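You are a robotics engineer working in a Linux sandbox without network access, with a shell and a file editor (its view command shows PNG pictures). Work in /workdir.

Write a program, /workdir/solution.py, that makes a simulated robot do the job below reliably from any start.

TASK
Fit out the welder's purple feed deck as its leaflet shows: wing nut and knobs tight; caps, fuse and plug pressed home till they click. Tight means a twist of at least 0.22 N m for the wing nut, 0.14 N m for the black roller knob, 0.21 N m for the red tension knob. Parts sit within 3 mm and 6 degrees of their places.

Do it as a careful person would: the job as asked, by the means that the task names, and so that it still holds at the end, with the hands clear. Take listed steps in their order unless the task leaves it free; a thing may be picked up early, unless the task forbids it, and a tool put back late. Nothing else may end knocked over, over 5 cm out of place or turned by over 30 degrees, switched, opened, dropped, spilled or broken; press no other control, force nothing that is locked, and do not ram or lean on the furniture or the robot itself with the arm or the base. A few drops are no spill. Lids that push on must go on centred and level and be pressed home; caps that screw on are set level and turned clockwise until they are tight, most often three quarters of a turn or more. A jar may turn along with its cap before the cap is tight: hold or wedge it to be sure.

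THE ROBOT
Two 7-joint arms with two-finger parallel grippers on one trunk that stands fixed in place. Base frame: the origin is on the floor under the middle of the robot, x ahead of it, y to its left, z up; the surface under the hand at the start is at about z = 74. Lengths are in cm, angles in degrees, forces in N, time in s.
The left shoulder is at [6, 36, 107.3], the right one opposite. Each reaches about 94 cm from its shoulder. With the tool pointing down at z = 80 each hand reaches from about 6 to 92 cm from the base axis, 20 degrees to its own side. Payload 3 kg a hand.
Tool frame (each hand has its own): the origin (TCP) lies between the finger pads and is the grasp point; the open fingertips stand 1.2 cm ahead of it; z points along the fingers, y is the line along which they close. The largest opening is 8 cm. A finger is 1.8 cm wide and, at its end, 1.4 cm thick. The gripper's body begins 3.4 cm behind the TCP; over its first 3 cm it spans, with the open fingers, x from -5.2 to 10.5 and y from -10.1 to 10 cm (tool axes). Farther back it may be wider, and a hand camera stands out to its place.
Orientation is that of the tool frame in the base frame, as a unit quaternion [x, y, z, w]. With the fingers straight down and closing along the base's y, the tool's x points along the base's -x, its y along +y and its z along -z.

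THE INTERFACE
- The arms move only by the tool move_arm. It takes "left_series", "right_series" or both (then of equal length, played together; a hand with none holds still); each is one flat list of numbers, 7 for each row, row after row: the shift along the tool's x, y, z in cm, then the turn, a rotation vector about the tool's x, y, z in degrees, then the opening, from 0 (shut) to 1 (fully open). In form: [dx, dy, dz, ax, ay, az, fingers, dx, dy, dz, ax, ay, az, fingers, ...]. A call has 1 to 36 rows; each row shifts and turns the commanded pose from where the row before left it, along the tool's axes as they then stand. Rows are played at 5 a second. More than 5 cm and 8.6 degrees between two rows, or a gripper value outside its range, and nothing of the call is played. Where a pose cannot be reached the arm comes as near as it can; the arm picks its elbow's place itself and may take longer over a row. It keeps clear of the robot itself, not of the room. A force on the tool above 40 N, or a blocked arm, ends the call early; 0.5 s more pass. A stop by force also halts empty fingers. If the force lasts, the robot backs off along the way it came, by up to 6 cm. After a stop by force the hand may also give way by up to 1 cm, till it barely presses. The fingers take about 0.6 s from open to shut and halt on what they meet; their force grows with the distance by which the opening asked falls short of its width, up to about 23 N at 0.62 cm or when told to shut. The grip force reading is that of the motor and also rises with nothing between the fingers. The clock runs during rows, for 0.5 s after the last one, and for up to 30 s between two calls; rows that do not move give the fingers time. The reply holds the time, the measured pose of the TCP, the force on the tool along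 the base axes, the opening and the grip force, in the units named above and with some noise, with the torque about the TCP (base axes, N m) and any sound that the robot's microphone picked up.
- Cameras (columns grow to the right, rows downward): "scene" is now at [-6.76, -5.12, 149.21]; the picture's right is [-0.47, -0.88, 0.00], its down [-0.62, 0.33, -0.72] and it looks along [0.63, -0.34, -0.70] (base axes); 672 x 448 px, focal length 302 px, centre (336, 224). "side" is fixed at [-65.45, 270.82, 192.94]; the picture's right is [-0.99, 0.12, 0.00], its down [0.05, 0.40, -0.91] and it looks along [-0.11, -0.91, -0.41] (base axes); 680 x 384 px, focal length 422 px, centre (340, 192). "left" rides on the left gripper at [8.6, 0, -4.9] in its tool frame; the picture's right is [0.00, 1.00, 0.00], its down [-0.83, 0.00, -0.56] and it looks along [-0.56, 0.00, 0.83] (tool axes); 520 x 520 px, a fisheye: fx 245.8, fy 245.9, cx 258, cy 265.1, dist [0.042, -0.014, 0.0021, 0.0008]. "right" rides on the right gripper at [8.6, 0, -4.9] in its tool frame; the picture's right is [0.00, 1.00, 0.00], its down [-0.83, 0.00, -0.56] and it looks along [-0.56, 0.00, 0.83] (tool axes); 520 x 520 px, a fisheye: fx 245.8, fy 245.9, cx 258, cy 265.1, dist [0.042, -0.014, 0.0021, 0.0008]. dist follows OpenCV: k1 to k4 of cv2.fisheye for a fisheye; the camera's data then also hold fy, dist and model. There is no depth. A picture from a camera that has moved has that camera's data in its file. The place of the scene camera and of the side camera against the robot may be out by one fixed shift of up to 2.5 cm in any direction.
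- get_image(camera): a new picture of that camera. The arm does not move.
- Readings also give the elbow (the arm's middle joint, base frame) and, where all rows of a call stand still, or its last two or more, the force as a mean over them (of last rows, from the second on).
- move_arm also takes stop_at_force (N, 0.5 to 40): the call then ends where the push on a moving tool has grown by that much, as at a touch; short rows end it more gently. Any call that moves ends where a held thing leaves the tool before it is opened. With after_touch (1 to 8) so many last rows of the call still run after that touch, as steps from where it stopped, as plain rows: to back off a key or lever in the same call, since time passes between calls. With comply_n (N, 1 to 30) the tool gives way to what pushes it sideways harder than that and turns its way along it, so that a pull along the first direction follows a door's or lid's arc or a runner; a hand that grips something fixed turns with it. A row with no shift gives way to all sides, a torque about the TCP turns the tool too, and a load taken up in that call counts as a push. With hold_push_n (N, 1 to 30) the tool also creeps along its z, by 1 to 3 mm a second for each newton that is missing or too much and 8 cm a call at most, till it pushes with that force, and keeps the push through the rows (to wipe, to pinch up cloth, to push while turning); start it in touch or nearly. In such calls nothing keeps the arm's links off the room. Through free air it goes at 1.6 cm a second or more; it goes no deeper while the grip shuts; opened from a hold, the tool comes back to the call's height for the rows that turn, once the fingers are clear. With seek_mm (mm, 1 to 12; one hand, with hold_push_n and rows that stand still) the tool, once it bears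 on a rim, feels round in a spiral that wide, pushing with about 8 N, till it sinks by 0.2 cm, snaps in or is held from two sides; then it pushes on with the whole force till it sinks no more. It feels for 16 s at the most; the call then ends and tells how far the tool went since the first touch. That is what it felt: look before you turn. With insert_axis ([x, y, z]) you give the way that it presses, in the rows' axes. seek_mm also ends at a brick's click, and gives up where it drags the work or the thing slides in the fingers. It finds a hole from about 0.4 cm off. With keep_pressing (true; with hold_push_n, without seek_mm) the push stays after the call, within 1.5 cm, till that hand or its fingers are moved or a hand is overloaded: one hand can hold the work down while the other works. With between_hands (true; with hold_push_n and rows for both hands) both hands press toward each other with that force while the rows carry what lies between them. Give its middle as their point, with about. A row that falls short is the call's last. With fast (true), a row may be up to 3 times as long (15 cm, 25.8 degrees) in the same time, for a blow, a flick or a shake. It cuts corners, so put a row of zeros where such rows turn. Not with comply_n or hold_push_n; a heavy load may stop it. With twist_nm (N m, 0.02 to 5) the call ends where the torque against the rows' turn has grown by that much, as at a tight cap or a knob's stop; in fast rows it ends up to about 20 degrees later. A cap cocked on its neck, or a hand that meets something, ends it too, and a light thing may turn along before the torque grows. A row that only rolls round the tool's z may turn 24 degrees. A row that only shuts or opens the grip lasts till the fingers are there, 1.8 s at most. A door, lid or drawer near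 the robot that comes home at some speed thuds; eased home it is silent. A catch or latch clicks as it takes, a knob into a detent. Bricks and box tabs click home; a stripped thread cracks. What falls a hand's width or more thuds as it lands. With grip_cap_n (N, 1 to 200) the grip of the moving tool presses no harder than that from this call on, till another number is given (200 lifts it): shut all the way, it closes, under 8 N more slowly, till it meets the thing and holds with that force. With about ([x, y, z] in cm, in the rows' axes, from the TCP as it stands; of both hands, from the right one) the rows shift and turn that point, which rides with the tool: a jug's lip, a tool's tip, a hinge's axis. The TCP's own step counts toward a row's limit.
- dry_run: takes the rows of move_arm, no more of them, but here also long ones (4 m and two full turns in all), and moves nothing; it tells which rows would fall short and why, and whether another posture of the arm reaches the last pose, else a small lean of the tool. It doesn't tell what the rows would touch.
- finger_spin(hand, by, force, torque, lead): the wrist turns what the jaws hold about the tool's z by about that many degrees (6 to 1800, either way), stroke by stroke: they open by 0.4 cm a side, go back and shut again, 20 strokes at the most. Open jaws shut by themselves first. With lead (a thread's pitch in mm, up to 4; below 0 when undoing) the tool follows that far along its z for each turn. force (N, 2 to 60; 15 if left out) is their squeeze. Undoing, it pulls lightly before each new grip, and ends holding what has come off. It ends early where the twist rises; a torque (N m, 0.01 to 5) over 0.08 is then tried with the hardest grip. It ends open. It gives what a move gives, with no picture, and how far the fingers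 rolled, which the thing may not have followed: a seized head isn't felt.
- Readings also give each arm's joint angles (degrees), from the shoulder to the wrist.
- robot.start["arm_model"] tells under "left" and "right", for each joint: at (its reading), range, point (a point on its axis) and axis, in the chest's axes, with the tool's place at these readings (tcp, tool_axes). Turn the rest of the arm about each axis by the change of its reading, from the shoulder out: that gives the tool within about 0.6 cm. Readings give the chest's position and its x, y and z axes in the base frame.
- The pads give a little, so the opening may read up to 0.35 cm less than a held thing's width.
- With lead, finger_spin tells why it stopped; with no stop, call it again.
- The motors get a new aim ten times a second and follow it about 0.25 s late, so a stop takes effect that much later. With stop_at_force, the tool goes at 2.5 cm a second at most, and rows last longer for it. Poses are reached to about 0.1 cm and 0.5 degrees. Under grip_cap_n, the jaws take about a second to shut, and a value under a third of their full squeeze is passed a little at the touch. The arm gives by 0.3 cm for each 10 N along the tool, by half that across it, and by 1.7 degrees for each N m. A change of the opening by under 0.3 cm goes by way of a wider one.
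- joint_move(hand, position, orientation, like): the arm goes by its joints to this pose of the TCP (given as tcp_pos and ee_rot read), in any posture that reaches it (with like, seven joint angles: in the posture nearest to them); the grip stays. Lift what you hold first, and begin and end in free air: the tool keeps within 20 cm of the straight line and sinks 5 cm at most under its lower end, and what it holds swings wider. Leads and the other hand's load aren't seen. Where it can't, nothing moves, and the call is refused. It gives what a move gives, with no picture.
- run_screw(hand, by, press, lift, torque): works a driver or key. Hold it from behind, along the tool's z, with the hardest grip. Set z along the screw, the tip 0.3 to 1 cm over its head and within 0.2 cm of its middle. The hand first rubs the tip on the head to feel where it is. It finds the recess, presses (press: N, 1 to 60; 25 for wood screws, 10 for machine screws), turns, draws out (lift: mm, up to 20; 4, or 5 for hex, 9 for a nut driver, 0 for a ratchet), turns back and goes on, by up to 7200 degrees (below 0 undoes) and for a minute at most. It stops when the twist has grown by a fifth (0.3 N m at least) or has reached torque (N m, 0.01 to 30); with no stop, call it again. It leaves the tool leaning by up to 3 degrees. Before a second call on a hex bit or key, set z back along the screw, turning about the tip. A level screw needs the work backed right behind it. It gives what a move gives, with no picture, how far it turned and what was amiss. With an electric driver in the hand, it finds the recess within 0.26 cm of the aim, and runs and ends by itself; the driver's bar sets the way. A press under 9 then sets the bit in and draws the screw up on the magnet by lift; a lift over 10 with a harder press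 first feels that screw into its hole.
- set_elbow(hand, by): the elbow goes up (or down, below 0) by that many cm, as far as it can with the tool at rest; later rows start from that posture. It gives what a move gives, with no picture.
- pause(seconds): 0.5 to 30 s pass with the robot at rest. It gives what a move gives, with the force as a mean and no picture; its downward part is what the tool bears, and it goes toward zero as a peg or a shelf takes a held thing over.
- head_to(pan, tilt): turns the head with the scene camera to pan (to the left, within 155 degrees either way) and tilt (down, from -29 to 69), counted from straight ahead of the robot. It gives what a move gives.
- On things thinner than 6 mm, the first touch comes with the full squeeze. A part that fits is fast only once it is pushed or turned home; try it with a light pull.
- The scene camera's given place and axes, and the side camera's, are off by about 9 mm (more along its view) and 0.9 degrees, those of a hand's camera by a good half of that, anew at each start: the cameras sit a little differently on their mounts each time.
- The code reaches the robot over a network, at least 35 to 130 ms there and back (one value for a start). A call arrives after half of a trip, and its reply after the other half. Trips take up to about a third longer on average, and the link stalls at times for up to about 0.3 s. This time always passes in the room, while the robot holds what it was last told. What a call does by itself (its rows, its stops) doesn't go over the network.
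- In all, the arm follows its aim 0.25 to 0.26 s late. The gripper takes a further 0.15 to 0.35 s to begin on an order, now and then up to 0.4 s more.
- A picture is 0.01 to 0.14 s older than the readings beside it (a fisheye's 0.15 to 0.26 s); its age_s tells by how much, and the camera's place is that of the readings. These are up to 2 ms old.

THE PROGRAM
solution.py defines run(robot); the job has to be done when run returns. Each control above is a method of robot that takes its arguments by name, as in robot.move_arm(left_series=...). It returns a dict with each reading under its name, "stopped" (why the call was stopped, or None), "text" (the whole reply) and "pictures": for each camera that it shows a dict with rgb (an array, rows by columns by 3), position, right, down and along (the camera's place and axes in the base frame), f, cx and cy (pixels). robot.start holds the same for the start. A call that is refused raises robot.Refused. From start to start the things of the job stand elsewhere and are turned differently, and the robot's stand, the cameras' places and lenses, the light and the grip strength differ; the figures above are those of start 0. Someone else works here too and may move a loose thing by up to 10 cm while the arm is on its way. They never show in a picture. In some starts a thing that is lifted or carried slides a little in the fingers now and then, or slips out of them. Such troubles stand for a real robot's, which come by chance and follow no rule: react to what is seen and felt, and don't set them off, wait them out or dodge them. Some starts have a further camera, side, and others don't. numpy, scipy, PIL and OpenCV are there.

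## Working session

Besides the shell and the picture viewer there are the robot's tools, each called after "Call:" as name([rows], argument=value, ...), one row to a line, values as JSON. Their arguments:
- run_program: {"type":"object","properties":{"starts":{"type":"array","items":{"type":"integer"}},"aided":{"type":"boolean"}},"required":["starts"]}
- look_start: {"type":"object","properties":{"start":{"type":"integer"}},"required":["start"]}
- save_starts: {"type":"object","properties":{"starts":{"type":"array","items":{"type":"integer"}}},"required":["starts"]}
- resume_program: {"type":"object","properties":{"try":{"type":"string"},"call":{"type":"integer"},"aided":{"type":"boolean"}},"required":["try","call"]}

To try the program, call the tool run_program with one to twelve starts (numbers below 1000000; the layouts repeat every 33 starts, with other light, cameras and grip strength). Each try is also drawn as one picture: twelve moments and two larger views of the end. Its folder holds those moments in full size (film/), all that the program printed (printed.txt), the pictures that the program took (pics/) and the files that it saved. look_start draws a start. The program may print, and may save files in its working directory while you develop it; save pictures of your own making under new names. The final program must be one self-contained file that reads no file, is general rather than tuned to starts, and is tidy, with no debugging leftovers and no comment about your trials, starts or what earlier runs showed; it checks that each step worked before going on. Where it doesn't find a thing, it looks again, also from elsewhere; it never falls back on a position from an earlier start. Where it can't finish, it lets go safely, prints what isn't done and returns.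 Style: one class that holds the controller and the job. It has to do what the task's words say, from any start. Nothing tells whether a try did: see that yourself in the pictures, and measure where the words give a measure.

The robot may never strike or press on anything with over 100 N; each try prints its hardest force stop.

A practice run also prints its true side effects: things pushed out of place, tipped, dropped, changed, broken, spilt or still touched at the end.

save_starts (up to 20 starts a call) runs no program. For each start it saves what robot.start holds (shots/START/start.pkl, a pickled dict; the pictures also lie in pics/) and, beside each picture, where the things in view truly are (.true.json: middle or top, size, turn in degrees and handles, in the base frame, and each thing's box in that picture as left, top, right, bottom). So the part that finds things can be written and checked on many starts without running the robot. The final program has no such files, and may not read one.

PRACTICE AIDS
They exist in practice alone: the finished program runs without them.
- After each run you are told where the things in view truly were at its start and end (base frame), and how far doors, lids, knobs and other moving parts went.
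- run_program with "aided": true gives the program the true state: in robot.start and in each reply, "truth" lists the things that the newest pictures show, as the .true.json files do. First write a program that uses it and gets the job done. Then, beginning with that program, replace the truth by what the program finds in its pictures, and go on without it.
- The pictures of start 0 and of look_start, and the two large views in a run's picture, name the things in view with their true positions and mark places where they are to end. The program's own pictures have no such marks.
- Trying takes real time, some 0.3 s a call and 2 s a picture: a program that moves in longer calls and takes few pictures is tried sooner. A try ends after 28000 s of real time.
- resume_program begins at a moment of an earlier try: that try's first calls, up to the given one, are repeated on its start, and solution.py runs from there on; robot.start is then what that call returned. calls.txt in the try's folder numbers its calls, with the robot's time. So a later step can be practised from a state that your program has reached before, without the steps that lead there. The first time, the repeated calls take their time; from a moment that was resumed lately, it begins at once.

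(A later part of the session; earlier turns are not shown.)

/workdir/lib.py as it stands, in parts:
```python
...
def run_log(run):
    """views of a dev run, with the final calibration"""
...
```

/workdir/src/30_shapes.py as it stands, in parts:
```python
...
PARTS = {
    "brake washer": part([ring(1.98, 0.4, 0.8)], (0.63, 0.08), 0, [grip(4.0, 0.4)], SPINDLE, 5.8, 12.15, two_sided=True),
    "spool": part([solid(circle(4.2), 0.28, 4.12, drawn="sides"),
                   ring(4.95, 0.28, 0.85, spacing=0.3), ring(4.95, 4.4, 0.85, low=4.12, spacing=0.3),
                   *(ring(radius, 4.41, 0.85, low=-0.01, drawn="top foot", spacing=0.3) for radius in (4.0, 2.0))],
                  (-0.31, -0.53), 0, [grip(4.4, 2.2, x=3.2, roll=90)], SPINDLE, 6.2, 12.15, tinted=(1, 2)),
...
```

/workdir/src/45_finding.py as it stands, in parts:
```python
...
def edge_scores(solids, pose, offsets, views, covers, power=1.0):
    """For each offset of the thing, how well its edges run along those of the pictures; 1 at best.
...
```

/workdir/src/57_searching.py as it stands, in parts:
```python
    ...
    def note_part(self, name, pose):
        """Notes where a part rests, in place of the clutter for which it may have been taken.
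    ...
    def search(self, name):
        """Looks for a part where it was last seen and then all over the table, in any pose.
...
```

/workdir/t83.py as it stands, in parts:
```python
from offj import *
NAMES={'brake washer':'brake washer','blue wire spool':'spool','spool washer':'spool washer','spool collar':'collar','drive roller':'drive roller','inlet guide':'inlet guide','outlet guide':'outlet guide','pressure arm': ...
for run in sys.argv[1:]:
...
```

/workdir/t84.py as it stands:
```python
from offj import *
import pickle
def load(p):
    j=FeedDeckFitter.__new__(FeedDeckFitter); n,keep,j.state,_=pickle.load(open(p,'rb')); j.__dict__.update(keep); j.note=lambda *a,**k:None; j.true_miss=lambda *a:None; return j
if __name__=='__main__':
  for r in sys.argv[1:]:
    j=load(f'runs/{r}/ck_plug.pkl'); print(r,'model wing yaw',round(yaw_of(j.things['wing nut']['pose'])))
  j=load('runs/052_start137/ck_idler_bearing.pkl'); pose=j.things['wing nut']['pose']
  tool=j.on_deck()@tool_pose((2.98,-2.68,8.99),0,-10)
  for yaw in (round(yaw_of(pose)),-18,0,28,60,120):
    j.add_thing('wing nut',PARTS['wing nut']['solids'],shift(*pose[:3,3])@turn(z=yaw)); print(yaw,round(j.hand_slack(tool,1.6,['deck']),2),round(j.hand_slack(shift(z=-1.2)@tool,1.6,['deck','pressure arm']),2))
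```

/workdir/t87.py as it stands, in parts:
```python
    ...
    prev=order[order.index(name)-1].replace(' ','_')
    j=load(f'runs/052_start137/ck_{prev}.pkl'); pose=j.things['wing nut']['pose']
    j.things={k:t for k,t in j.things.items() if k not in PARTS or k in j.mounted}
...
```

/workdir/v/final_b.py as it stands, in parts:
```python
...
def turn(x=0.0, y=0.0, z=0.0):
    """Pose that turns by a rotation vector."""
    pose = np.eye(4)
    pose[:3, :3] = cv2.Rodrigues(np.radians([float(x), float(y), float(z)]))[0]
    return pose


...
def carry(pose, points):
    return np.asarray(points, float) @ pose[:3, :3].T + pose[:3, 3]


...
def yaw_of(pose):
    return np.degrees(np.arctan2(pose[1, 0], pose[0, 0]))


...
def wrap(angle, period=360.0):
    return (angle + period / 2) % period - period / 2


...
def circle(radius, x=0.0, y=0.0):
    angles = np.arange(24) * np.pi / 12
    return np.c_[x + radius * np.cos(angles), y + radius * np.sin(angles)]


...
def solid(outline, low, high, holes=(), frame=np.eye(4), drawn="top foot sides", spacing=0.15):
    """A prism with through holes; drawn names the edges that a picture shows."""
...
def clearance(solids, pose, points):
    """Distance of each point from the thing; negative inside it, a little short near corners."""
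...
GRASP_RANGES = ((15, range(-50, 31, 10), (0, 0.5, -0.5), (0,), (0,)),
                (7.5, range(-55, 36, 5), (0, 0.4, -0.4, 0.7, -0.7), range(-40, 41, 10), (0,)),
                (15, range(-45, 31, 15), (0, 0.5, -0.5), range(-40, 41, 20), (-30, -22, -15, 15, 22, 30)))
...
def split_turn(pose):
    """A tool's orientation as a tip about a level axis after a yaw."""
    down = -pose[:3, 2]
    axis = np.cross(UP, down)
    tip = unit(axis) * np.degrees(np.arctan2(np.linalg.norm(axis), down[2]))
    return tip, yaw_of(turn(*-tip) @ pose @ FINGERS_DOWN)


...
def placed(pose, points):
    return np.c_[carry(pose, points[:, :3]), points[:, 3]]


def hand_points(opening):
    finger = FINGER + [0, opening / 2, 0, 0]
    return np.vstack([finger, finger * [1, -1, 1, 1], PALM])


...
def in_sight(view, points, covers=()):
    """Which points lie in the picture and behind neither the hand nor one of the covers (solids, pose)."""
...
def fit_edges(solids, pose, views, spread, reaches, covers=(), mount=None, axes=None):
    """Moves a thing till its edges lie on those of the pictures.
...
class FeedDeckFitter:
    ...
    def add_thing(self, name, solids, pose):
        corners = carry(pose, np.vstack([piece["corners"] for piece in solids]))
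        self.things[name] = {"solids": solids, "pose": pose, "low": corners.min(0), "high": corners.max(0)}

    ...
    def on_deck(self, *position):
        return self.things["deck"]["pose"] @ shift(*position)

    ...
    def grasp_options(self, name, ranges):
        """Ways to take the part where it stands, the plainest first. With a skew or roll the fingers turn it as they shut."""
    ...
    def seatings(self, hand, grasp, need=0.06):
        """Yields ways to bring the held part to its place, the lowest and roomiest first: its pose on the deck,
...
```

```bash
cd /workdir && cat > t88.py <<'E'
from t84 import *
order=list(PARTS)
def disc(m): return [solid(circle(1.1),0,.3),solid(circle(1.7+m),.2,.8),solid(circle(2.3+m),.7,2.4+m)]
for name in ['inlet guide','pressure arm','idler bearing','green cap','yellow cap','fuse']:
    prev=order[order.index(name)-1].replace(' ','_')
    j=load(f'runs/052_start137/ck_{prev}.pkl'); pose=j.things['wing nut']['pose']
    j.things={k:t for k,t in j.things.items() if k not in PARTS or k in j.mounted}
    j.note_part(name,j.on_deck(-20,10))
    gs={}
    for g in j.grasp_options(name,GRASP_RANGES[0]):
        if g['lean'] in (0,-10,-20,10,20): gs.setdefault((g['lean'],g['width'],round(float(g['seat'][0,3]),1)),g)
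    print(name)
    for key in sorted(gs,key=lambda k:gs[k]['cost'])[:7]:
        out=[]
        for sol in (disc(0),disc(.3),disc(.6),disc(.9)):
            j.add_thing('wing nut',sol,pose)
            S=list(j.seatings('right',gs[key])); out.append((len(S),S and (round(split_turn(S[0]['tool'])[1]),round(float(S[0]['short']),2))))
        if len({str(o[1]) for o in out})>1 or name=='green cap': print('   ',key,out)
E
python3 t88.py > v/o1.txt 2>&1 &
cat > t89.py <<'E'
from t84 import *
spec=PARTS['wing nut']
def yaw_seen(j,seat,views):
    covers=j.covers(seat[:3,3],but=('wing nut',))
    options=[seat@turn(z=y) for y in range(0,180,10)]
    pose=max(options,key=lambda p:edge_scores(spec['solids'],p,np.zeros((1,3)),views,covers)[0])
    pose,share=fit_edges(spec['solids'],pose,views,[.04,.04,.04,0,0,5],(3,2,1.5),covers)
    return round(wrap(yaw_of(pose),180),1),round(share,2)
for run in sys.argv[1:]:
    V,L=run_log(run); j=load(f'runs/{run}/ck_plug.pkl'); t0=load(f'runs/{run}/ck_wing_nut.pkl').state['time']; seat=j.things['wing nut']['pose']; out=[]
    for v in V:
        if v['time']>t0-2:
            top=carry(seat,[[0,0,1.5],[2,0,2],[-2,0,2],[0,2,2],[0,-2,2]]); d=v['camera'][:3,3]-top[0]
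            if in_sight(v,top).all() and np.linalg.norm(d)<25 and d[2]>.3*np.linalg.norm(d): out.append((round(v['time']),*yaw_seen(j,seat,[v])))
    print(run,*[f'{t}:{y}({s})' for t,y,s in out][:14])
E
python3 t89.py 052_start137 052_start138 052_start139 052_start141 041_start104; wait; cat v/o1.txt; grep -h "TAKE green" runs/052*/log.txt; grep -h -A8 "TAKE green" runs/052*/log.txt | grep seating
```

```text
052_start137 576:-19.9(0.77)
052_start138 535:-19.6(0.79)
052_start139 574:-8.4(0.84)
052_start141 477:-18.7(0.81)
041_start104 518:-17.9(0.84)
inlet guide
pressure arm
idler bearing
green cap
    (0, 1.7, -0.0) [(4, (-15, 0.0)), (2, (45, 0.0)), (2, (45, 0.0)), (2, (45, 0.0))]
    (0, 1.7, 0.5) [(4, (-15, 0.0)), (4, (-15, 0.0)), (4, (-15, 0.0)), (2, (-30, 0.0))]
    (0, 1.7, -0.5) [(4, (-120, 0.0)), (4, (-120, 0.0)), (4, (-120, 0.0)), (2, (-120, 0.0))]
    (-10, 1.7, -0.3) [(3, (-15, 0.0)), (2, (-15, 0.0)), (2, (-15, 0.0)), (2, (-15, 0.0))]
    (10, 1.7, 0.3) [(3, (45, 0.0)), (2, (45, 0.0)), (2, (45, 0.0)), (2, (45, 0.0))]
    (-10, 1.7, 0.2) [(3, (-15, 0.0)), (2, (-15, 0.0)), (2, (-15, 0.0)), (2, (-15, 0.0))]
    (-10, 1.7, -0.8) [(3, (-120, 0.0)), (3, (-120, 0.0)), (3, (-120, 0.0)), (3, (-120, 0.0))]
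yellow cap
fuse
[760] 1289.8 TAKE green cap right lean -10 yaw 0.01 opening 2.90 turns False
[598] 978.5 TAKE green cap right lean 0 yaw 0.08 opening 2.90 turns False
[700] 1114.4 TAKE green cap right lean 0 yaw -74.99 opening 2.90 turns False
[519] 820.7 TAKE green cap right lean -40 yaw -179.94 opening 2.90 turns False
[774] 1312.1 seating 0.00 0.10
[613] 1004.0 seating 0.00 -15.01
[713] 1135.5 seating 0.00 -14.67
[537] 856.4 seating 0.00 0.06
```

```bash
cd /workdir && sed -n 92,200p src/70_mounting.py; sed -n 48,106p src/80_job.py; grep -n "def settle" -A16 src/50_motion.py; grep -n "height_on_post" src/*.py | cut -c1-160; cat > t90.py <<'E'
from t84 import *
def disc(m): return [solid(circle(1.1),0,.3),solid(circle(1.7+m),.2,.8),solid(circle(2.3+m),.7,2.4+m)]
name='green cap'
j=load(f'runs/052_start137/ck_idler_bearing.pkl'); pose=j.things['wing nut']['pose']
j.things={k:t for k,t in j.things.items() if k not in PARTS or k in j.mounted}
j.note_part(name,j.on_deck(-20,10)); gs={}
for g in j.grasp_options(name,GRASP_RANGES[0]):
    if g['lean'] in (0,-10): gs.setdefault((g['lean'],round(float(g['seat'][0,3]),1)),g)
j.add_thing('wing nut',disc(0),pose)
for key,g in gs.items():
    for S in j.seatings('right',g):
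        pts=placed(S['tool'],hand_points(2.2))
        print(key,round(split_turn(S['tool'])[1]),round(float(S['short']),2),{k:round(float(r),2) for k,t in j.things.items() for r in [(clearance(t['solids'],t['pose'],pts[:,:3])-pts[:,3]).min()] if r<1 and k!=name})
E
python3 t90.py
```

```text
    def roll(self, hand, angle, step=15.0, rest=0, **options):
        """Turns the hand about its fingers, clockwise seen from above."""
        count = int(abs(angle) / step - 1e-3) + 1
        return self.play(hand, [self.aim[hand] @ turn(z=angle * (row + 1) / count) for row in range(count)], rest, **options)

    def catch_thread(self, hand):
        """Gives the held nut or knob its first half turn, and tries with a light pull whether the thread has it."""
        start = self.pose(hand)
        for x, y in ((0, 0), *circle(0.1)[::6], (0, 0)):
            self.roll(hand, STROKE, step=12, hold_push_n=4)
            self.tell(hand, "first stroke")  #dev
            low = self.pose(hand)[2, 3]
            self.move_by(hand, 0.55 * UP, step=0.15, rest=2)
            self.tell(hand, "pull")  #dev
            if self.pose(hand)[2, 3] < low + 0.17:
                self.move_by(hand, -0.4 * UP)
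                return
            self.roll(hand, -STROKE, step=20)
            self.settle(hand, shift(x, y, 0.35) @ start, within=0.03)
            self.feel(hand, -0.9 * UP, force=4)
        self.move_by(hand, UP)
        raise Trouble(f"the thread does not take the {self.held[hand]['name']}")

    def screw(self, hand, target):
        """Runs the held nut or knob down its thread by half turns, tightens it and lets go."""
        held = self.held[hand]
        name, spec = held["name"], PARTS[held["name"]]
        yaw, opening = split_turn(self.pose(hand))[1], max(held["width"] + 0.7, spec["clear"])
        seated = tool_pose((*target[:2, 3], (target @ inverse(held["seat"]))[2, 3]), yaw)

        def turned():
            return wrap(yaw - split_turn(self.aim[hand])[1] - STROKE / 2) + STROKE / 2

        self.catch_thread(hand)
        self.held[hand] = None
        self.add_thing(name, spec["solids"], target)
        twist, firm, tight = 0.0, [], False
        for stroke in range(1, 20):
            self.set_fingers(hand, opening)
            self.aim[hand] = self.pose(hand)
            self.roll(hand, -turned(), step=23)
            self.settle(hand, shift(z=max(0.0, spec["travel"] - stroke * spec["pitch"] * STROKE / 360)) @ seated, within=0.07)
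            self.set_fingers(hand, 0.0)
            if self.width(hand) < 0.5 * held["width"]:
                self.lose(name)
                raise Trouble(f"the {name} has come off its thread")
            for _ in range(STROKE // 4):
                if tight or turned() > STROKE - 2:
                    break
                if twist > 0.07 or self.roll(hand, STROKE - turned(), twist_nm=0.12):
                    self.roll(hand, 4, rest=2)
                    twist = self.state[hand + "_ft_torque"][2]
                    self.tell(hand, "  twist", turned())  #dev
                    self.spy(hand, name)  #dev
                    if firm or twist > 1.25 * spec["torque"]:
                        firm.append(twist)
                    tight = twist > 1.7 * spec["torque"] or len(firm) > 12 and sorted(firm)[-3] > 1.25 * spec["torque"]
            self.tell(hand, "stroke", stroke)  #dev
            if tight:
                break
        self.set_fingers(hand, opening)
        self.move_by(hand, HOVER * UP, step=0.7)
        if not tight:
            raise Failure(f"the {name} does not get tight")

    def press(self, hand, name):
        """Presses a part that sits on its place home with the shut fingertips."""
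        spec = PARTS[name]
        top = carry(self.things[name]["pose"], [0, 0, spec["height"] + FINGERTIP])
        above = spec["travel"] + 0.3
        tools = [tool_pose(top, split_turn(self.aim[hand])[1] + yaw) for yaw in (0, 90, -90, 45, -45, 135, -135, 180)]
        self.set_fingers(hand, 0.0)
        if not any(self.hand_slack(tool, 0, (name,)) > 0.15 and self.go(hand, shift(z=above + 1) @ tool, [tool]) for tool in tools):
            raise Trouble(f"the {hand} hand finds no way to press the {name}")
        self.settle(hand, shift(*top + above * UP - self.aim[hand][:3, 3]) @ self.aim[hand], within=0.1)
        for force in (20, 30):
            self.feel(hand, (top[2] - self.pose(hand)[2, 3] - 0.04 * force - 0.3) * UP, force)
            proud = self.pose(hand)[2, 3] - top[2]
            self.tell(hand, "press", proud, self.heard)  #dev
            if self.heard and proud < 0.25:
                break
        self.move_by(hand, HOVER * UP)
        if abs(proud) > (0.25 if self.heard else 0.1):
            self.lose(name)
            raise Trouble(f"the {name} does not click home")

    def inspect(self, hand, name):
        """Checks by sight that a part sits on its seat, from more sides if one picture leaves a doubt."""
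        spec, seat, views = PARTS[name], self.things[name]["pose"], [self.look(hand)]
        height, merit = self.height_on_post(name, seat, views)
        if height > 0.25 or merit < 0.45:
            self.note("DOUBT", name, height, merit)  #dev
            views += self.look_round(carry(seat, [0, 0, spec["height"]]), 13 + spec["radius"], 2)
            height, merit = self.height_on_post(name, seat, views)
        self.note("DONE", name, height, merit, self.true_miss(name, seat))  #dev
        if spec["fixing"] != "loose":
            if height > 0.35 and merit > LIKELY:
                raise Failure(f"the {name} is fast but sits too high")
        elif merit < 0.35:
            self.lose(name)
            raise Trouble(f"the {name} is not on its seat")
        elif height > 0.25:
            self.add_thing(name, spec["solids"], shift(z=height) @ seat)
            raise Trouble(f"the {name} has not gone down onto its seat")
        hand = self.fetch(name)
        self.heard.clear()
        if hand is None:
            hand = "right"
        elif spec["fixing"] == "screw":
            self.screw(hand, self.insert(hand))
        else:
            self.let_go(hand, self.insert(hand))
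        if spec["fixing"] == "click":
            self.press(hand, name)
        self.inspect(hand, name)
        self.mounted.append(name)

    def free_hands(self):
        """Takes the hands up and away from things, and empties them."""
        for hand in HANDS:
            for _ in range(3):
                if self.room(hand, self.aim[hand]) < 1.5:
                    self.move_by(hand, 2 * UP, stop_at_force=10)
            if self.held[hand] is not None:
                self.set_down(hand)

    def persist(self, step, *arguments, attempts=8):
        """Does a step, and after a trouble begins it anew."""
        self.bumps = 0
        for attempt in range(attempts):
            try:
                if attempt:
                    self.free_hands()
                return step(*arguments)
            except (Trouble, self.robot.Refused) as trouble:
                self.note("TROUBLE", trouble)  #dev
                print(f"Trying again: {trouble}.")
        raise Failure("the troubles do not end")

    def withdraw(self):
        self.free_hands()
        for hand in HANDS:
            self.park(hand)

    def run(self):
        try:
            if "deck" not in self.things:  #dev
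                self.find_parts(self.persist(self.survey, attempts=3))  #dedent
                self.checkpoint("surveyed")  #dev
            for name in PARTS:
                if name in self.mounted:  #dev
                    continue  #dev
                self.persist(self.fit, name)
                self.checkpoint(name)  #dev
        except Failure as failure:
            self.note("FAILURE", failure)  #dev
            print(f"Giving up: {failure}.")
        try:
            self.persist(self.withdraw, attempts=3)
        except Failure:
            print("The hands could not be taken to their rest.")
        left = [name for name in PARTS if name not in self.mounted]
        print("Not done: " + ", ".join(left) + "." if left else "All parts are fitted.")
70:    def settle(self, hand, goal, within=0.04):
71-        """Works off the play in the joints till the measured pose is the goal."""
72-        for _ in range(8):
73-            error = goal @ inverse(self.pose(hand))
74-            offset, twist = goal[:3, 3] - self.pose(hand)[:3, 3], rotation_vector(error)
75-            if np.linalg.norm(offset * [1, 1, 0.4]) < within and np.linalg.norm(twist) < 0.6:
76-                break
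77-            aim = shift(*(self.aim[hand][:3, 3] + 0.7 * offset)) @ turn(*0.6 * twist) \
78-                @ shift(*-self.aim[hand][:3, 3]) @ self.aim[hand]
79-            if self.slide(hand, aim, stop_at_force=10):
80-                break
81-
82-    # ---- Keeping clear of things ----
83-
84-    def add_thing(self, name, solids, pose):
85-        corners = carry(pose, np.vstack([piece["corners"] for piece in solids]))
86-        self.things[name] = {"solids": solids, "pose": pose, "low": corners.min(0), "high": corners.max(0)}
src/57_searching.py:196:        height, merit = self.height_on_post(name, seat, views)
src/57_searching.py:206:    def height_on_post(self, name, seat, views):
src/70_mounting.py:181:        height, merit = self.height_on_post(name, seat, views)
src/70_mounting.py:185:            height, merit = self.height_on_post(name, seat, views)
(0, -0.0) -15 0.0 {'deck': 0.54, 'spool': 0.44, 'wing nut': 0.29, 'inlet guide': 0.28, 'pressure arm': 0.25}
(0, -0.0) 45 0.0 {'deck': 0.54, 'spool': 0.44, 'inlet guide': 0.23, 'pressure arm': 0.25}
(0, -0.0) -135 0.0 {'deck': 0.54, 'spool': 0.44, 'inlet guide': 0.23, 'pressure arm': 0.25}
(0, -0.0) 165 0.0 {'deck': 0.54, 'spool': 0.44, 'wing nut': 0.29, 'inlet guide': 0.28, 'pressure arm': 0.25}
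(0, 0.5) -15 0.0 {'deck': 0.55, 'spool': 0.44, 'wing nut': 0.79, 'inlet guide': 0.77, 'pressure arm': 0.25}
(0, 0.5) 45 0.0 {'deck': 0.55, 'spool': 0.44, 'wing nut': 0.8, 'inlet guide': 0.71, 'pressure arm': 0.25}
(0, 0.5) -30 0.0 {'deck': 0.55, 'spool': 0.98, 'inlet guide': 0.2, 'pressure arm': 0.25}
(0, 0.5) 60 0.0 {'deck': 0.55, 'spool': 0.79, 'inlet guide': 0.23, 'pressure arm': 0.25}
(0, -0.5) -120 0.0 {'deck': 0.55, 'spool': 0.79, 'inlet guide': 0.23, 'pressure arm': 0.25}
(0, -0.5) -135 0.0 {'deck': 0.55, 'spool': 0.44, 'wing nut': 0.8, 'inlet guide': 0.71, 'pressure arm': 0.25}
(0, -0.5) 150 0.0 {'deck': 0.55, 'spool': 0.98, 'inlet guide': 0.2, 'pressure arm': 0.25}
(0, -0.5) 165 0.0 {'deck': 0.55, 'spool': 0.44, 'wing nut': 0.79, 'inlet guide': 0.77, 'pressure arm': 0.25}
(-10, -0.3) -15 0.0 {'deck': 0.57, 'spool': 0.65, 'inlet guide': 0.1, 'pressure arm': 0.25}
(-10, -0.3) 45 0.2 {'deck': 0.57, 'spool': 0.19, 'wing nut': 0.2, 'inlet guide': 0.04, 'pressure arm': 0.29}
(-10, -0.3) -135 0.0 {'deck': 0.57, 'spool': 0.86, 'inlet guide': 0.38, 'pressure arm': 0.25}
(-10, 0.2) -15 0.0 {'deck': 0.56, 'spool': 0.81, 'inlet guide': 0.58, 'pressure arm': 0.25}
(-10, 0.2) 60 0.0 {'deck': 0.56, 'spool': 0.24, 'inlet guide': 0.1, 'pressure arm': 0.34}
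(-10, 0.2) -150 0.0 {'deck': 0.56, 'spool': 0.49, 'wing nut': 0.14, 'inlet guide': 0.34, 'pressure arm': 0.25}
(-10, -0.8) -120 0.0 {'deck': 0.57, 'inlet guide': 0.37, 'pressure arm': 0.25}
(-10, -0.8) 150 0.0 {'deck': 0.57, 'spool': 0.37, 'inlet guide': 0.27, 'pressure arm': 0.25}
(-10, -0.8) -135 0.0 {'deck': 0.57, 'spool': 0.78, 'inlet guide': 0.79, 'pressure arm': 0.25}
```

```bash
cd /workdir && for r in 052_start139 052_start141 052_start137; do echo $r; awk '/TAKE wing nut/,/DONE wing nut/' runs/$r/log.txt | grep -E "twist|seating|first stroke" | sed -E 's/\| at \[[^]]*\]//; s/ w .*//' | cut -c1-120; done; sed -n 192,210p src/57_searching.py; grep -n "^WING\|^PIN" src/30_shapes.py; grep -n "" runs/052_start137/log.txt | grep "CHECKPOINT plug"
```

```text
052_start139
[266] 427.1 seating 0.00 105.02
[280] 441.6 first stroke  yaw -75.05 F [-0.5  0.2  3.4] T [ 0.06 -0.09 -0.01]
[346] 559.9   twist 116.06  yaw -10.78 F [ 0.   -0.11  0.13] T [-0.03  0.01  0.1 ]
[347] 561.1   twist 120.06  yaw -14.82 F [ 3.5   0.29 -0.35] T [ 0.04 -0.04  0.08]
[348] 562.2   twist 124.06  yaw -18.89 F [ 2.65 -0.02 -0.24] T [ 0.   -0.02  0.15]
[349] 563.4   twist 128.06  yaw -22.96 F [ 4.25 -0.86  0.06] T [-0.05  0.06  0.2 ]
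[350] 565.3   twist 132.06  yaw -26.71 F [ 0.01 -0.15  0.14] T [ 0.08 -0.06  0.16]
[351] 566.5   twist 136.06  yaw -30.85 F [-0.24  0.18 -0.23] T [ 0.05 -0.11  0.27]
[352] 567.6   twist 140.06  yaw -34.55 F [ 0.17 -0.59 -0.13] T [-0.1   0.1   0.26]
[353] 568.8   twist 144.06  yaw -38.43 F [-2.69  0.26  0.03] T [ 0.11 -0.18  0.47]
052_start141
[210] 338.6 seating 0.00 105.06
[218] 348.6 first stroke  yaw -75.05 F [1.8 3.8 1.6] T [ 0.05 -0.04 -0.04]
[278] 461.0   twist 100.51  yaw 4.81 F [-0.02 -0.43 -0.08] T [-0.01  0.02  0.08]
[279] 462.1   twist 104.51  yaw 0.69 F [0.06 0.04 0.27] T [ 0.01 -0.01  0.01]
[281] 464.4   twist 126.61  yaw -21.43 F [ 0.25 -0.17 -0.03] T [0.   0.02 0.13]
[282] 465.6   twist 130.61  yaw -25.41 F [ 0.05 -0.05  0.24] T [-0.07 -0.03  0.18]
[283] 466.8   twist 134.61  yaw -29.07 F [0.22 0.35 0.54] T [-0.05  0.09  0.22]
[284] 467.9   twist 138.61  yaw -32.99 F [ 0.11 -0.46  0.21] T [ 0.03 -0.09  0.24]
[285] 469.1   twist 142.61  yaw -37.09 F [0.24 0.3  0.3 ] T [ 0.04 -0.18  0.22]
[286] 470.2   twist 146.61  yaw -40.96 F [0.27 0.25 0.46] T [ 0.13 -0.17  0.25]
[287] 471.4   twist 150.61  yaw -44.92 F [ 1.12 -0.95  0.37] T [0.05 0.18 0.34]
[288] 472.6   twist 154.61  yaw -48.77 F [ 0.69 -0.69  0.23] T [ 0.08 -0.07  0.38]
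052_start137
[258] 435.9 seating 0.00 105.01
[266] 445.9 first stroke  yaw -75.21 F [-0.6  0.7  2.4] T [0.02 0.   0.05]
[324] 559.7   twist 120.89  yaw -15.63 F [ 0.26 -0.78  0.34] T [-0.01  0.01  0.09]
[325] 560.9   twist 124.89  yaw -19.70 F [-0.07 -0.18  0.1 ] T [0.   0.   0.09]
[326] 562.1   twist 128.89  yaw -23.43 F [-1.19 -2.11  0.4 ] T [0.02 0.   0.18]
[327] 563.2   twist 132.89  yaw -27.29 F [-1.02 -3.3   0.55] T [ 0.04 -0.06  0.1 ]
[328] 564.4   twist 136.89  yaw -31.47 F [-1.12 -3.17  0.28] T [ 0.04 -0.07  0.12]
[329] 565.6   twist 140.89  yaw -35.17 F [ 1.5  -2.53 -0.05] T [-0.05 -0.12  0.23]
[330] 567.6   twist 144.89  yaw -39.26 F [ 0.6  -0.15 -0.05] T [-0.14  0.06  0.23]
[331] 568.8   twist 148.89  yaw -43.07 F [ 0.12 -0.34  0.01] T [-0.03 -0.19  0.32]
[332] 570.0   twist 152.89  yaw -47.03 F [-0.01 -0.02  0.16] T [ 0.05 -0.22  0.32]
[333] 571.1   twist 156.89  yaw -50.67 F [ 0.62 -0.17 -0.16] T [ 0.08 -0.03  0.38]
    def search_post(self, name, spot):
        """The same for the part's own post or socket."""
        spec, seat = PARTS[name], self.on_deck() @ PARTS[name]["seat"]
        views = self.look_round(spot + spec["height"] * UP, 13 + spec["radius"], 3)
        height, merit = self.height_on_post(name, seat, views)
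        self.note("POST", name, height, merit, self.true(name))  #dev
        return shift(z=height) @ seat, merit * (merit > LIKELY)

    def above_seat(self, name):
        """How far above its seat a part is known to sit; infinite if it is not on its post."""
        seat = self.on_deck() @ PARTS[name]["seat"]
        off = carry(self.things[name]["pose"], PARTS[name]["middle"]) - carry(seat, PARTS[name]["middle"])
        return off[2] if np.hypot(*off[:2]) < 0.3 and off[2] > -0.2 else np.inf

    def height_on_post(self, name, seat, views):
        """How far above its seat the pictures show a part, and how well it fits there."""
        spec, covers = PARTS[name], self.covers(seat[:3, 3], but=(name,))
        yaws = np.arange(0, spec["period"] or 1, 10) if spec["fixing"] == "screw" else [0]
        options = [(shift(z=height) @ seat @ turn(z=yaw)) for height in np.arange(0, spec["travel"] + 0.5, 0.1) for yaw in yaws]
93:WING = [[0.75, 0.2], [1.46, 0.48], [2.28, 1.58], [2.1, 2.36], [1.41, 2.34], [0.75, 1.16]]
96:PIN = (1.6, -7.5)
495:[1105] 1810.8 CHECKPOINT plug
```

```bash
cd /workdir && cat > t91.py <<'E'
import re,glob,numpy as np
need={'wing nut':.22,'black knob':.14,'red knob':.21}; R={k:[] for k in need}
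for p in sorted(glob.glob('runs/0[345][0-9]_*/log.txt')):
    name=None; seq=[]
    for l in open(p):
        m=re.search(r'TAKE ([a-z ]+) (right|left) lean',l)
        if m: name=m[1]; seq=[]
        m=re.search(r' twist (\S+) .* yaw (\S+) F \[([^\]]*)\] T \[([^\]]*)\]',l)
        if m: seq.append((float(m[2]),float(m[4].split()[2])))
        if ' DONE ' in l and name in need and seq: R[name].append((p.split('/')[1],seq)); seq=[]
for k,v in R.items():
    last=np.array([[0]*8+[t for a,t in s] for r,s in v],object); last=np.array([x[-8:] for x in last],float)
    print(k,len(v),'mean of last readings',last.mean(0).round(2),'max',last.max())
    prev=np.maximum(last[:,-2],last[:,-3])/need[k]; print('   best of the two before the last / need:',np.percentile(prev,[0,5,10,25,50,75,100]).round(2))
    for i in np.argsort(prev)[:5]: print('     ',v[i][0],last[i,-6:],'end yaw',v[i][1][-1][0])
A=np.array([x for r,s in R['wing nut'] for x in s if -70<x[0]<20])
for a in range(8,-66,-6):
    m=(A[:,0]<=a)&(A[:,0]>a-6)
    if m.sum(): print(a-3,m.sum(),np.percentile(A[m,1],[10,50,90]).round(2))
print(np.percentile([s[-1][0] for r,s in R['wing nut']],[0,5,25,50,75,95,100]))
E
python3 t91.py
```

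```text
wing nut 52 mean of last readings [0.09 0.11 0.13 0.18 0.2  0.26 0.3  0.43] max 0.59
   best of the two before the last / need: [0.86 1.09 1.14 1.26 1.45 1.55 1.68]
      032_start6 [0.09 0.06 0.15 0.16 0.19 0.43] end yaw -45.54
      032_start12 [0.04 0.12 0.14 0.23 0.2  0.39] end yaw -54.62
      032_start8 [0.12 0.16 0.18 0.19 0.24 0.38] end yaw -41.11
      034_start15 [0.   0.05 0.03 0.1  0.24 0.38] end yaw -47.65
      040_start123 [0.08 0.03 0.13 0.17 0.24 0.45] end yaw -54.16
black knob 55 mean of last readings [0.01 0.01 0.02 0.02 0.11 0.14 0.18 0.34] max 0.65
   best of the two before the last / need: [0.   0.94 1.1  1.32 1.43 1.57 1.64]
      041_start125 [0.   0.   0.   0.   0.   0.24] end yaw -59.23
      032_start3 [0.   0.   0.   0.   0.11 0.29] end yaw -70.46
      040_start123 [0.   0.   0.   0.   0.11 0.27] end yaw -65.5
      034_start0 [0.22 0.16 0.18 0.14 0.07 0.25] end yaw 71.2
      041_start128 [0.07 0.2  0.19 0.13 0.14 0.06] end yaw 48.52
red knob 50 mean of last readings [0.04 0.05 0.07 0.11 0.17 0.19 0.21 0.38] max 0.53
   best of the two before the last / need: [0.19 0.43 0.64 1.   1.33 1.48 1.67]
      031_start27 [0.   0.   0.   0.   0.04 0.39] end yaw 88.38
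      041_start126 [0.   0.   0.   0.   0.05 0.37] end yaw 106.83
      040_start122 [ 0.11  0.12  0.11  0.09 -0.02  0.29] end yaw 9.98
      034_start0 [0.02 0.18 0.17 0.09 0.04 0.33] end yaw 83.51
      052_start137 [0.21 0.18 0.19 0.09 0.03 0.28] end yaw 36.11
5 13 [-0.05  0.01  0.17]
-1 12 [-0.06  0.06  0.21]
-7 8 [0.06 0.14 0.27]
-13 30 [0.05 0.08 0.12]
-19 49 [0.06 0.11 0.17]
-25 59 [0.1  0.14 0.18]
-31 67 [0.11 0.18 0.26]
-37 75 [0.16 0.23 0.31]
-43 62 [0.19 0.3  0.39]
-49 49 [0.25 0.39 0.46]
-55 5 [0.4  0.45 0.54]
-61 2 [0.22 0.24 0.26]
-67 2 [0.36 0.42 0.48]
[-69.38   -54.367  -50.4225 -47.29   -45.6225 -36.4675  97.7   ]
```

```bash
cd /workdir && cat > t92.py <<'E'
import re,glob,pickle,numpy as np
names={'wing nut':'wing nut','black knob':'black roller knob','red knob':'red tension knob'}; R={k:[] for k in names}
for p in sorted(glob.glob('runs/0[34][0-9]_*/log.txt')):
    try: S=pickle.load(open(p[:-3]+'pkl','rb'))['shots']
    except Exception: continue
    name=None; seq=[]; pic=None
    for l in open(p):
        m=re.search(r'picture (\d+)',l)
        if m: pic=int(m[1])
        m=re.search(r'TAKE ([a-z ]+) (right|left) lean',l)
        if m: name=m[1]; seq=[]; first=None; n1=0
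        if 'first stroke' in l: first=pic; n1+=1
        m=re.search(r' twist (\S+) .* yaw (\S+) F \[([^\]]*)\] T \[([^\]]*)\] w (\S+) (\S+)',l)
        if m: seq.append((float(m[1]),float(m[4].split()[2]),float(m[6])))
        if ' DONE ' in l and name in names and seq and S[pic].get('truth'):
            a=S[first]['truth'].get(names[name]); later=[s['truth'].get(names[name]) for s in S[pic:pic+6]]; b=later[-1]
            if a and b: R[name].append((p.split('/')[1],(a['yaw']-b['yaw']+90)%360-90,n1,b['foot_top_z'][0],seq))
            seq=[]
pickle.dump(R,open('v/twist.pkl','wb'))
for k in ('red knob','black knob'):
    print(k)
    for r,d,n1,z,s in sorted(R[k],key=lambda x:x[1]): print(f'{r[:3]}_{r[9:]:3} {d:4.0f} n{n1} g{s[-1][2]:.0f} end{s[-1][0]:4.0f} #{len(s):2}',*[f'{t*100:.0f}' for a,t,g in s[-7:]])
print(sorted(round(x[1]) for x in R['wing nut']))
E
python3 t92.py | pr -2 -t -w 130
```

```text
red knob							 040_118   -7 n1 g44 end  12 # 4 20 23 20 62
034_0	  20 n1 g23 end	 52 #40 10 2 18 17 9 4 33		 041_125   -7 n1 g33 end 165 # 1 24
041_126	  20 n1 g36 end	 29 # 2 5 37				 032_3	   -6 n1 g30 end 176 # 2 11 29
040_122	  21 n1 g22 end 124 #50 7 11 12 11 9 -2 29		 032_4	   -6 n1 g26 end 177 # 2 23 27
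040_114	  22 n1 g32 end	 29 # 5 9 23 30 21 41			 041_129   -6 n1 g38 end 177 # 2 18 26
040_116	  22 n1 g30 end	 81 #15 8 4 18 24 27 4 16		 032_2	   -5 n1 g33 end 174 # 2 23 24
041_104	  22 n1 g28 end 114 #51 -6 22 21 24 14 0 36		 032_9	   -5 n1 g42 end 180 # 2 15 25
041_128	  22 n1 g23 end 108 #47 3 20 25 14 3 32 27		 034_31	   -5 n1 g39 end 174 # 2 19 25
031_28	  23 n1 g32 end	 35 # 4 4 15 19 49			 040_117   -5 n1 g31 end 174 # 2 19 24
041_130	  23 n1 g36 end	 25 # 4 14 19 22 38			 031_32	   -4 n1 g35 end   4 # 3 22 18 26
032_9	  24 n1 g42 end	 30 # 4 9 8 31 42			 034_1	   -4 n1 g41 end 173 # 2 16 24
040_113	  24 n1 g24 end	 21 # 4 8 23 27 41			 041_104   -4 n1 g28 end  12 # 6 11 -2 11 10 17 24
040_120	  24 n1 g24 end	 23 # 4 18 16 22 41			 034_5	   -3 n1 g44 end   4 # 3 19 20 25
040_123	  24 n1 g30 end	 24 # 4 11 5 24 39			 041_127   -3 n1 g30 end  16 # 5 17 12 13 23 27
031_1	  25 n1 g41 end	 31 # 5 21 21 30 23 42			 041_130   -3 n1 g36 end  13 # 4 22 17 17 50
032_4	  25 n1 g26 end	 31 # 5 19 22 20 17 38			 041_135   -3 n1 g26 end  16 # 7 14 13 13 17 20 17 28
034_1	  25 n1 g41 end	 27 # 5 4 18 19 27 38			 031_0	   -1 n1 g24 end   4 # 4 21 19 17 29
041_129	  25 n1 g38 end	 36 # 5 19 12 24 30 40			 031_30	   -1 n1 g22 end  16 # 6 2 12 15 12 21 33
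032_10	  26 n1 g37 end	 40 # 7 9 16 17 22 19 28 46		 032_12	   -1 n1 g43 end 182 # 3 23 23 28
032_8	  26 n1 g27 end	 28 # 5 10 10 31 19 41			 040_113   -1 n1 g24 end 175 # 2 20 24
041_132	  26 n1 g32 end	 28 # 5 15 15 32 27 50			 040_115   -1 n1 g29 end 177 # 4 21 22 16 41
031_0	  27 n1 g23 end	 32 #54 17 11 -2 23 21 6 29		 040_122   -1 n1 g22 end   8 # 4 13 23 22 35
032_2	  27 n1 g33 end	 40 # 6 8 3 14 23 23 44			 041_126   -1 n1 g36 end 177 # 2 17 25
032_3	  27 n1 g30 end	 19 # 3 23 35 36			 041_128   -1 n1 g22 end  57 #14 15 7 20 19 13 14 6
034_13	  27 n1 g43 end	 21 # 4 27 24 28 45			 031_1	    0 n1 g41 end 180 # 4 12 19 21 49
040_115	  27 n1 g29 end	 39 # 6 16 8 29 24 34 42		 031_27	    0 n1 g35 end 180 # 4 13 18 19 36
041_124	  27 n1 g30 end	 30 # 5 9 23 18 35 42			 031_28	    0 n1 g31 end  16 # 6 8 15 16 20 21 42
041_135	  27 n1 g26 end	 29 # 5 13 13 32 19 36			 032_10	    0 n1 g36 end 172 # 3 19 21 52
032_11	  28 n1 g22 end	 83 #45 7 22 16 14 17 3 27		 032_6	    0 n1 g28 end 173 # 2 20 34
032_6	  28 n1 g28 end 112 #15 27 8 9 14 -1 27 30		 032_7	    0 n1 g31 end   8 # 4 20 22 18 38
034_15	  28 n1 g29 end	 36 # 6 14 26 23 31 32 36		 032_8	    0 n1 g25 end   4 # 4 18 23 21 36
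041_127	  28 n1 g30 end 121 #23 24 20 19 15 15 -11 36		 034_13	    0 n1 g43 end  12 # 4 19 19 21 33
041_131	  28 n1 g43 end	 35 # 6 19 14 31 18 21 44		 034_14	    0 n1 g34 end 180 # 4 19 11 16 56
031_32	  29 n1 g35 end	 33 # 5 4 16 20 24 39			 034_15	    0 n1 g30 end 182 # 3 20 18 25
034_5	  29 n1 g44 end	 42 # 8 4 17 15 33 25 32 44		 034_26	    0 n1 g40 end   4 # 4 19 18 21 36
040_117	  29 n1 g31 end	 85 #16 16 -5 35 25 17 14 -3		 034_29	    0 n1 g36 end   4 # 4 17 16 23 32
040_118	  29 n1 g44 end	 48 # 9 24 15 14 11 -1 29 51		 040_114    0 n1 g32 end 182 # 4 16 17 21 37
031_30	  30 n1 g22 end	  8 #57 12 4 8 -8 15 28 29		 040_116    0 n1 g30 end  16 # 6 5 12 18 9 22 35
034_14	  32 n1 g34 end	 33 # 7 23 25 21 31 30 30 49		 040_121    0 n1 g42 end   8 # 4 19 16 22 51
034_18	  32 n1 g37 end	 43 # 7 13 13 18 27 30 28 48		 040_123    0 n1 g30 end 171 # 2 11 27
040_121	  33 n1 g42 end	 38 # 7 20 16 14 28 34 32 53		 041_131    0 n1 g43 end   4 # 4 19 23 20 52
031_27	  37 n1 g35 end	 48 # 2 4 39				 041_132    0 n1 g32 end   8 # 4 17 17 19 40
041_125	  40 n1 g34 end	 38 # 5 16 19 29 31 41			 031_26	    1 n1 g40 end 177 # 3 22 21 65
032_7	  43 n1 g31 end	 90 #15 9 12 -5 32 35 21 17		 040_119    1 n1 g40 end 175 # 4 20 21 16 30
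032_12	  91 n1 g43 end 103 # 3 -5 17 36			 040_120    1 n1 g24 end 176 # 4 13 18 19 30
040_112	  94 n1 g32 end	 90 # 6 22 10 23 24 28 39		 032_11	    2 n1 g23 end  44 #13 18 15 5 23 23 20 4
041_100	 101 n1 g30 end 122 # 4 3 34 30 39			 034_18	    9 n1 g37 end  12 # 4 14 19 19 65
black knob							 041_100   13 n1 g30 end   8 # 3 16 17 24
034_0	 -10 n1 g23 end	 34 #10 23 22 16 18 14 7 25		 041_124  142 n5 g29 end 147 # 4 16 18 17 31
040_112	  -7 n1 g32 end	  8 # 4 18 15 20 35			 [-67, -67, -63, -63, -62, -62, -61, -61, -60, -60, -59, -59, -59
```

```bash
cd /workdir && grep -l "def spy" exp/*.py; grep -h -A8 "def spy" $(grep -l "def spy" exp/*.py | grep -v quiet | head -1); grep -c -i "spy\|true yaw\|truly" runs/*/log.txt data/*/log.txt 2>/dev/null | grep -v ":0" | head -20; python3 - <<'E'
import pickle
R=pickle.load(open('/workdir/v/twist.pkl','rb')); print(sorted(round(x[1])%180 for x in R['wing nut']))
print(pickle.load(open('/workdir/runs/041_start126/ck_plug.pkl','rb'))[3]['red tension knob'])
E
ls exp; ls *.md *.txt 2>/dev/null
```

```text
exp/aid.py
exp/flat.py
exp/nospy.py
exp/quiet.py
exp/spy.py
    def spy(self, hand, name):
        if name != 'wing nut' and self.robot.truth:
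            t = self.state[hand + "_ft_torque"][2]; self.robot.get_image(camera=hand); self.note("   yaw", name, self.true(name)[1], t)
runs/043_start28/log.txt:2
runs/044_start7/log.txt:2
runs/045_start0/log.txt:4
runs/046_start1/log.txt:2
runs/046_start2/log.txt:2
runs/046_start26/log.txt:1
runs/046_start31/log.txt:2
runs/046_start5/log.txt:2
runs/046_start9/log.txt:4
data/046_start1/log.txt:2
data/046_start2/log.txt:2
data/046_start26/log.txt:1
data/046_start31/log.txt:2
data/046_start5/log.txt:2
data/046_start9/log.txt:4
[113, 113, 117, 117, 118, 118, 119, 119, 120, 120, 121, 121, 121, 122, 122, 122, 122, 122, 122, 122, 122, 122, 122, 122, 123, 123, 123, 123, 123, 123, 123, 123, 124, 124, 125, 125, 126, 126, 126, 126, 126, 127, 128, 128, 129, 129, 156, 164]
{'name': 'red tension knob', 'centre': [62.5, -33.5, 81.5], 'size': [2.8, 2.8, 2.6], 'yaw': -59.0, 'tilt': 0, 'foot_top_z': [80.2, 82.8]}
aid.py
closeups.py
dev.py
dev_a.py
dev_b.py
drop.py
flat.py
m1.py
m2.py
nospy.py
quiet.py
r0.py
r1.py
r10.py
r2.py
r3.py
r4.py
r5.py
r6.py
r7.py
r8.py
r9.py
spy.py
survey.py
world.py
resume.txt
```

```bash
cd /workdir && grep -c "    yaw " runs/*/log.txt data/*/log.txt 2>/dev/null | grep -v ":0" | head -20; cat > t93.py <<'E'
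import re,glob,numpy as np
seen=set()
for p in sorted(glob.glob('runs/*/log.txt')+glob.glob('data/*/log.txt')):
    r=p.split('/')[1]
    if r in seen: continue
    seen.add(r); d={}
    for l in open(p):
        m=re.search(r'   yaw ([a-z ]+) (\S+) (\S+)',l)
        if m: d.setdefault(m[1],[]).append((float(m[2]),float(m[3])))
    for k,v in d.items(): print(r,k,' '.join(f'{(v[-1][0]-a+180)%360-180:.0f}:{t*100:.0f}' for a,t in v[-22:]))
E
python3 t93.py | cut -c1-200 | head -40
```

```text
runs/029_start20/log.txt:8
runs/029_start21/log.txt:8
runs/029_start22/log.txt:4
runs/029_start23/log.txt:4
runs/029_start24/log.txt:18
runs/029_start25/log.txt:8
data/029_start20/log.txt:8
data/029_start21/log.txt:8
data/029_start22/log.txt:4
data/029_start23/log.txt:4
data/029_start24/log.txt:18
data/029_start25/log.txt:8
029_start20 black knob -4:12 0:15 0:47
029_start20 red knob -19:3 -10:11 -7:20 -3:32 0:54
029_start21 black knob -4:15 0:25
029_start21 red knob -17:19 -13:9 -10:18 -6:27 -3:33 0:36
029_start22 black knob -8:21 -4:21 0:21 0:48
029_start23 black knob -8:21 -4:16 0:23 0:29
029_start24 black knob 0:24
029_start24 red knob -13:13 -10:11 -6:24 -2:24 -1:32 -1:28 0:19 0:14 0:12 0:-4 -1:19 0:24 0:9 0:15 0:8 0:1 0:33
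029_start25 black knob -9:20 -5:20 -1:18 0:36
029_start25 red knob -13:5 -7:14 -3:22 0:37
```

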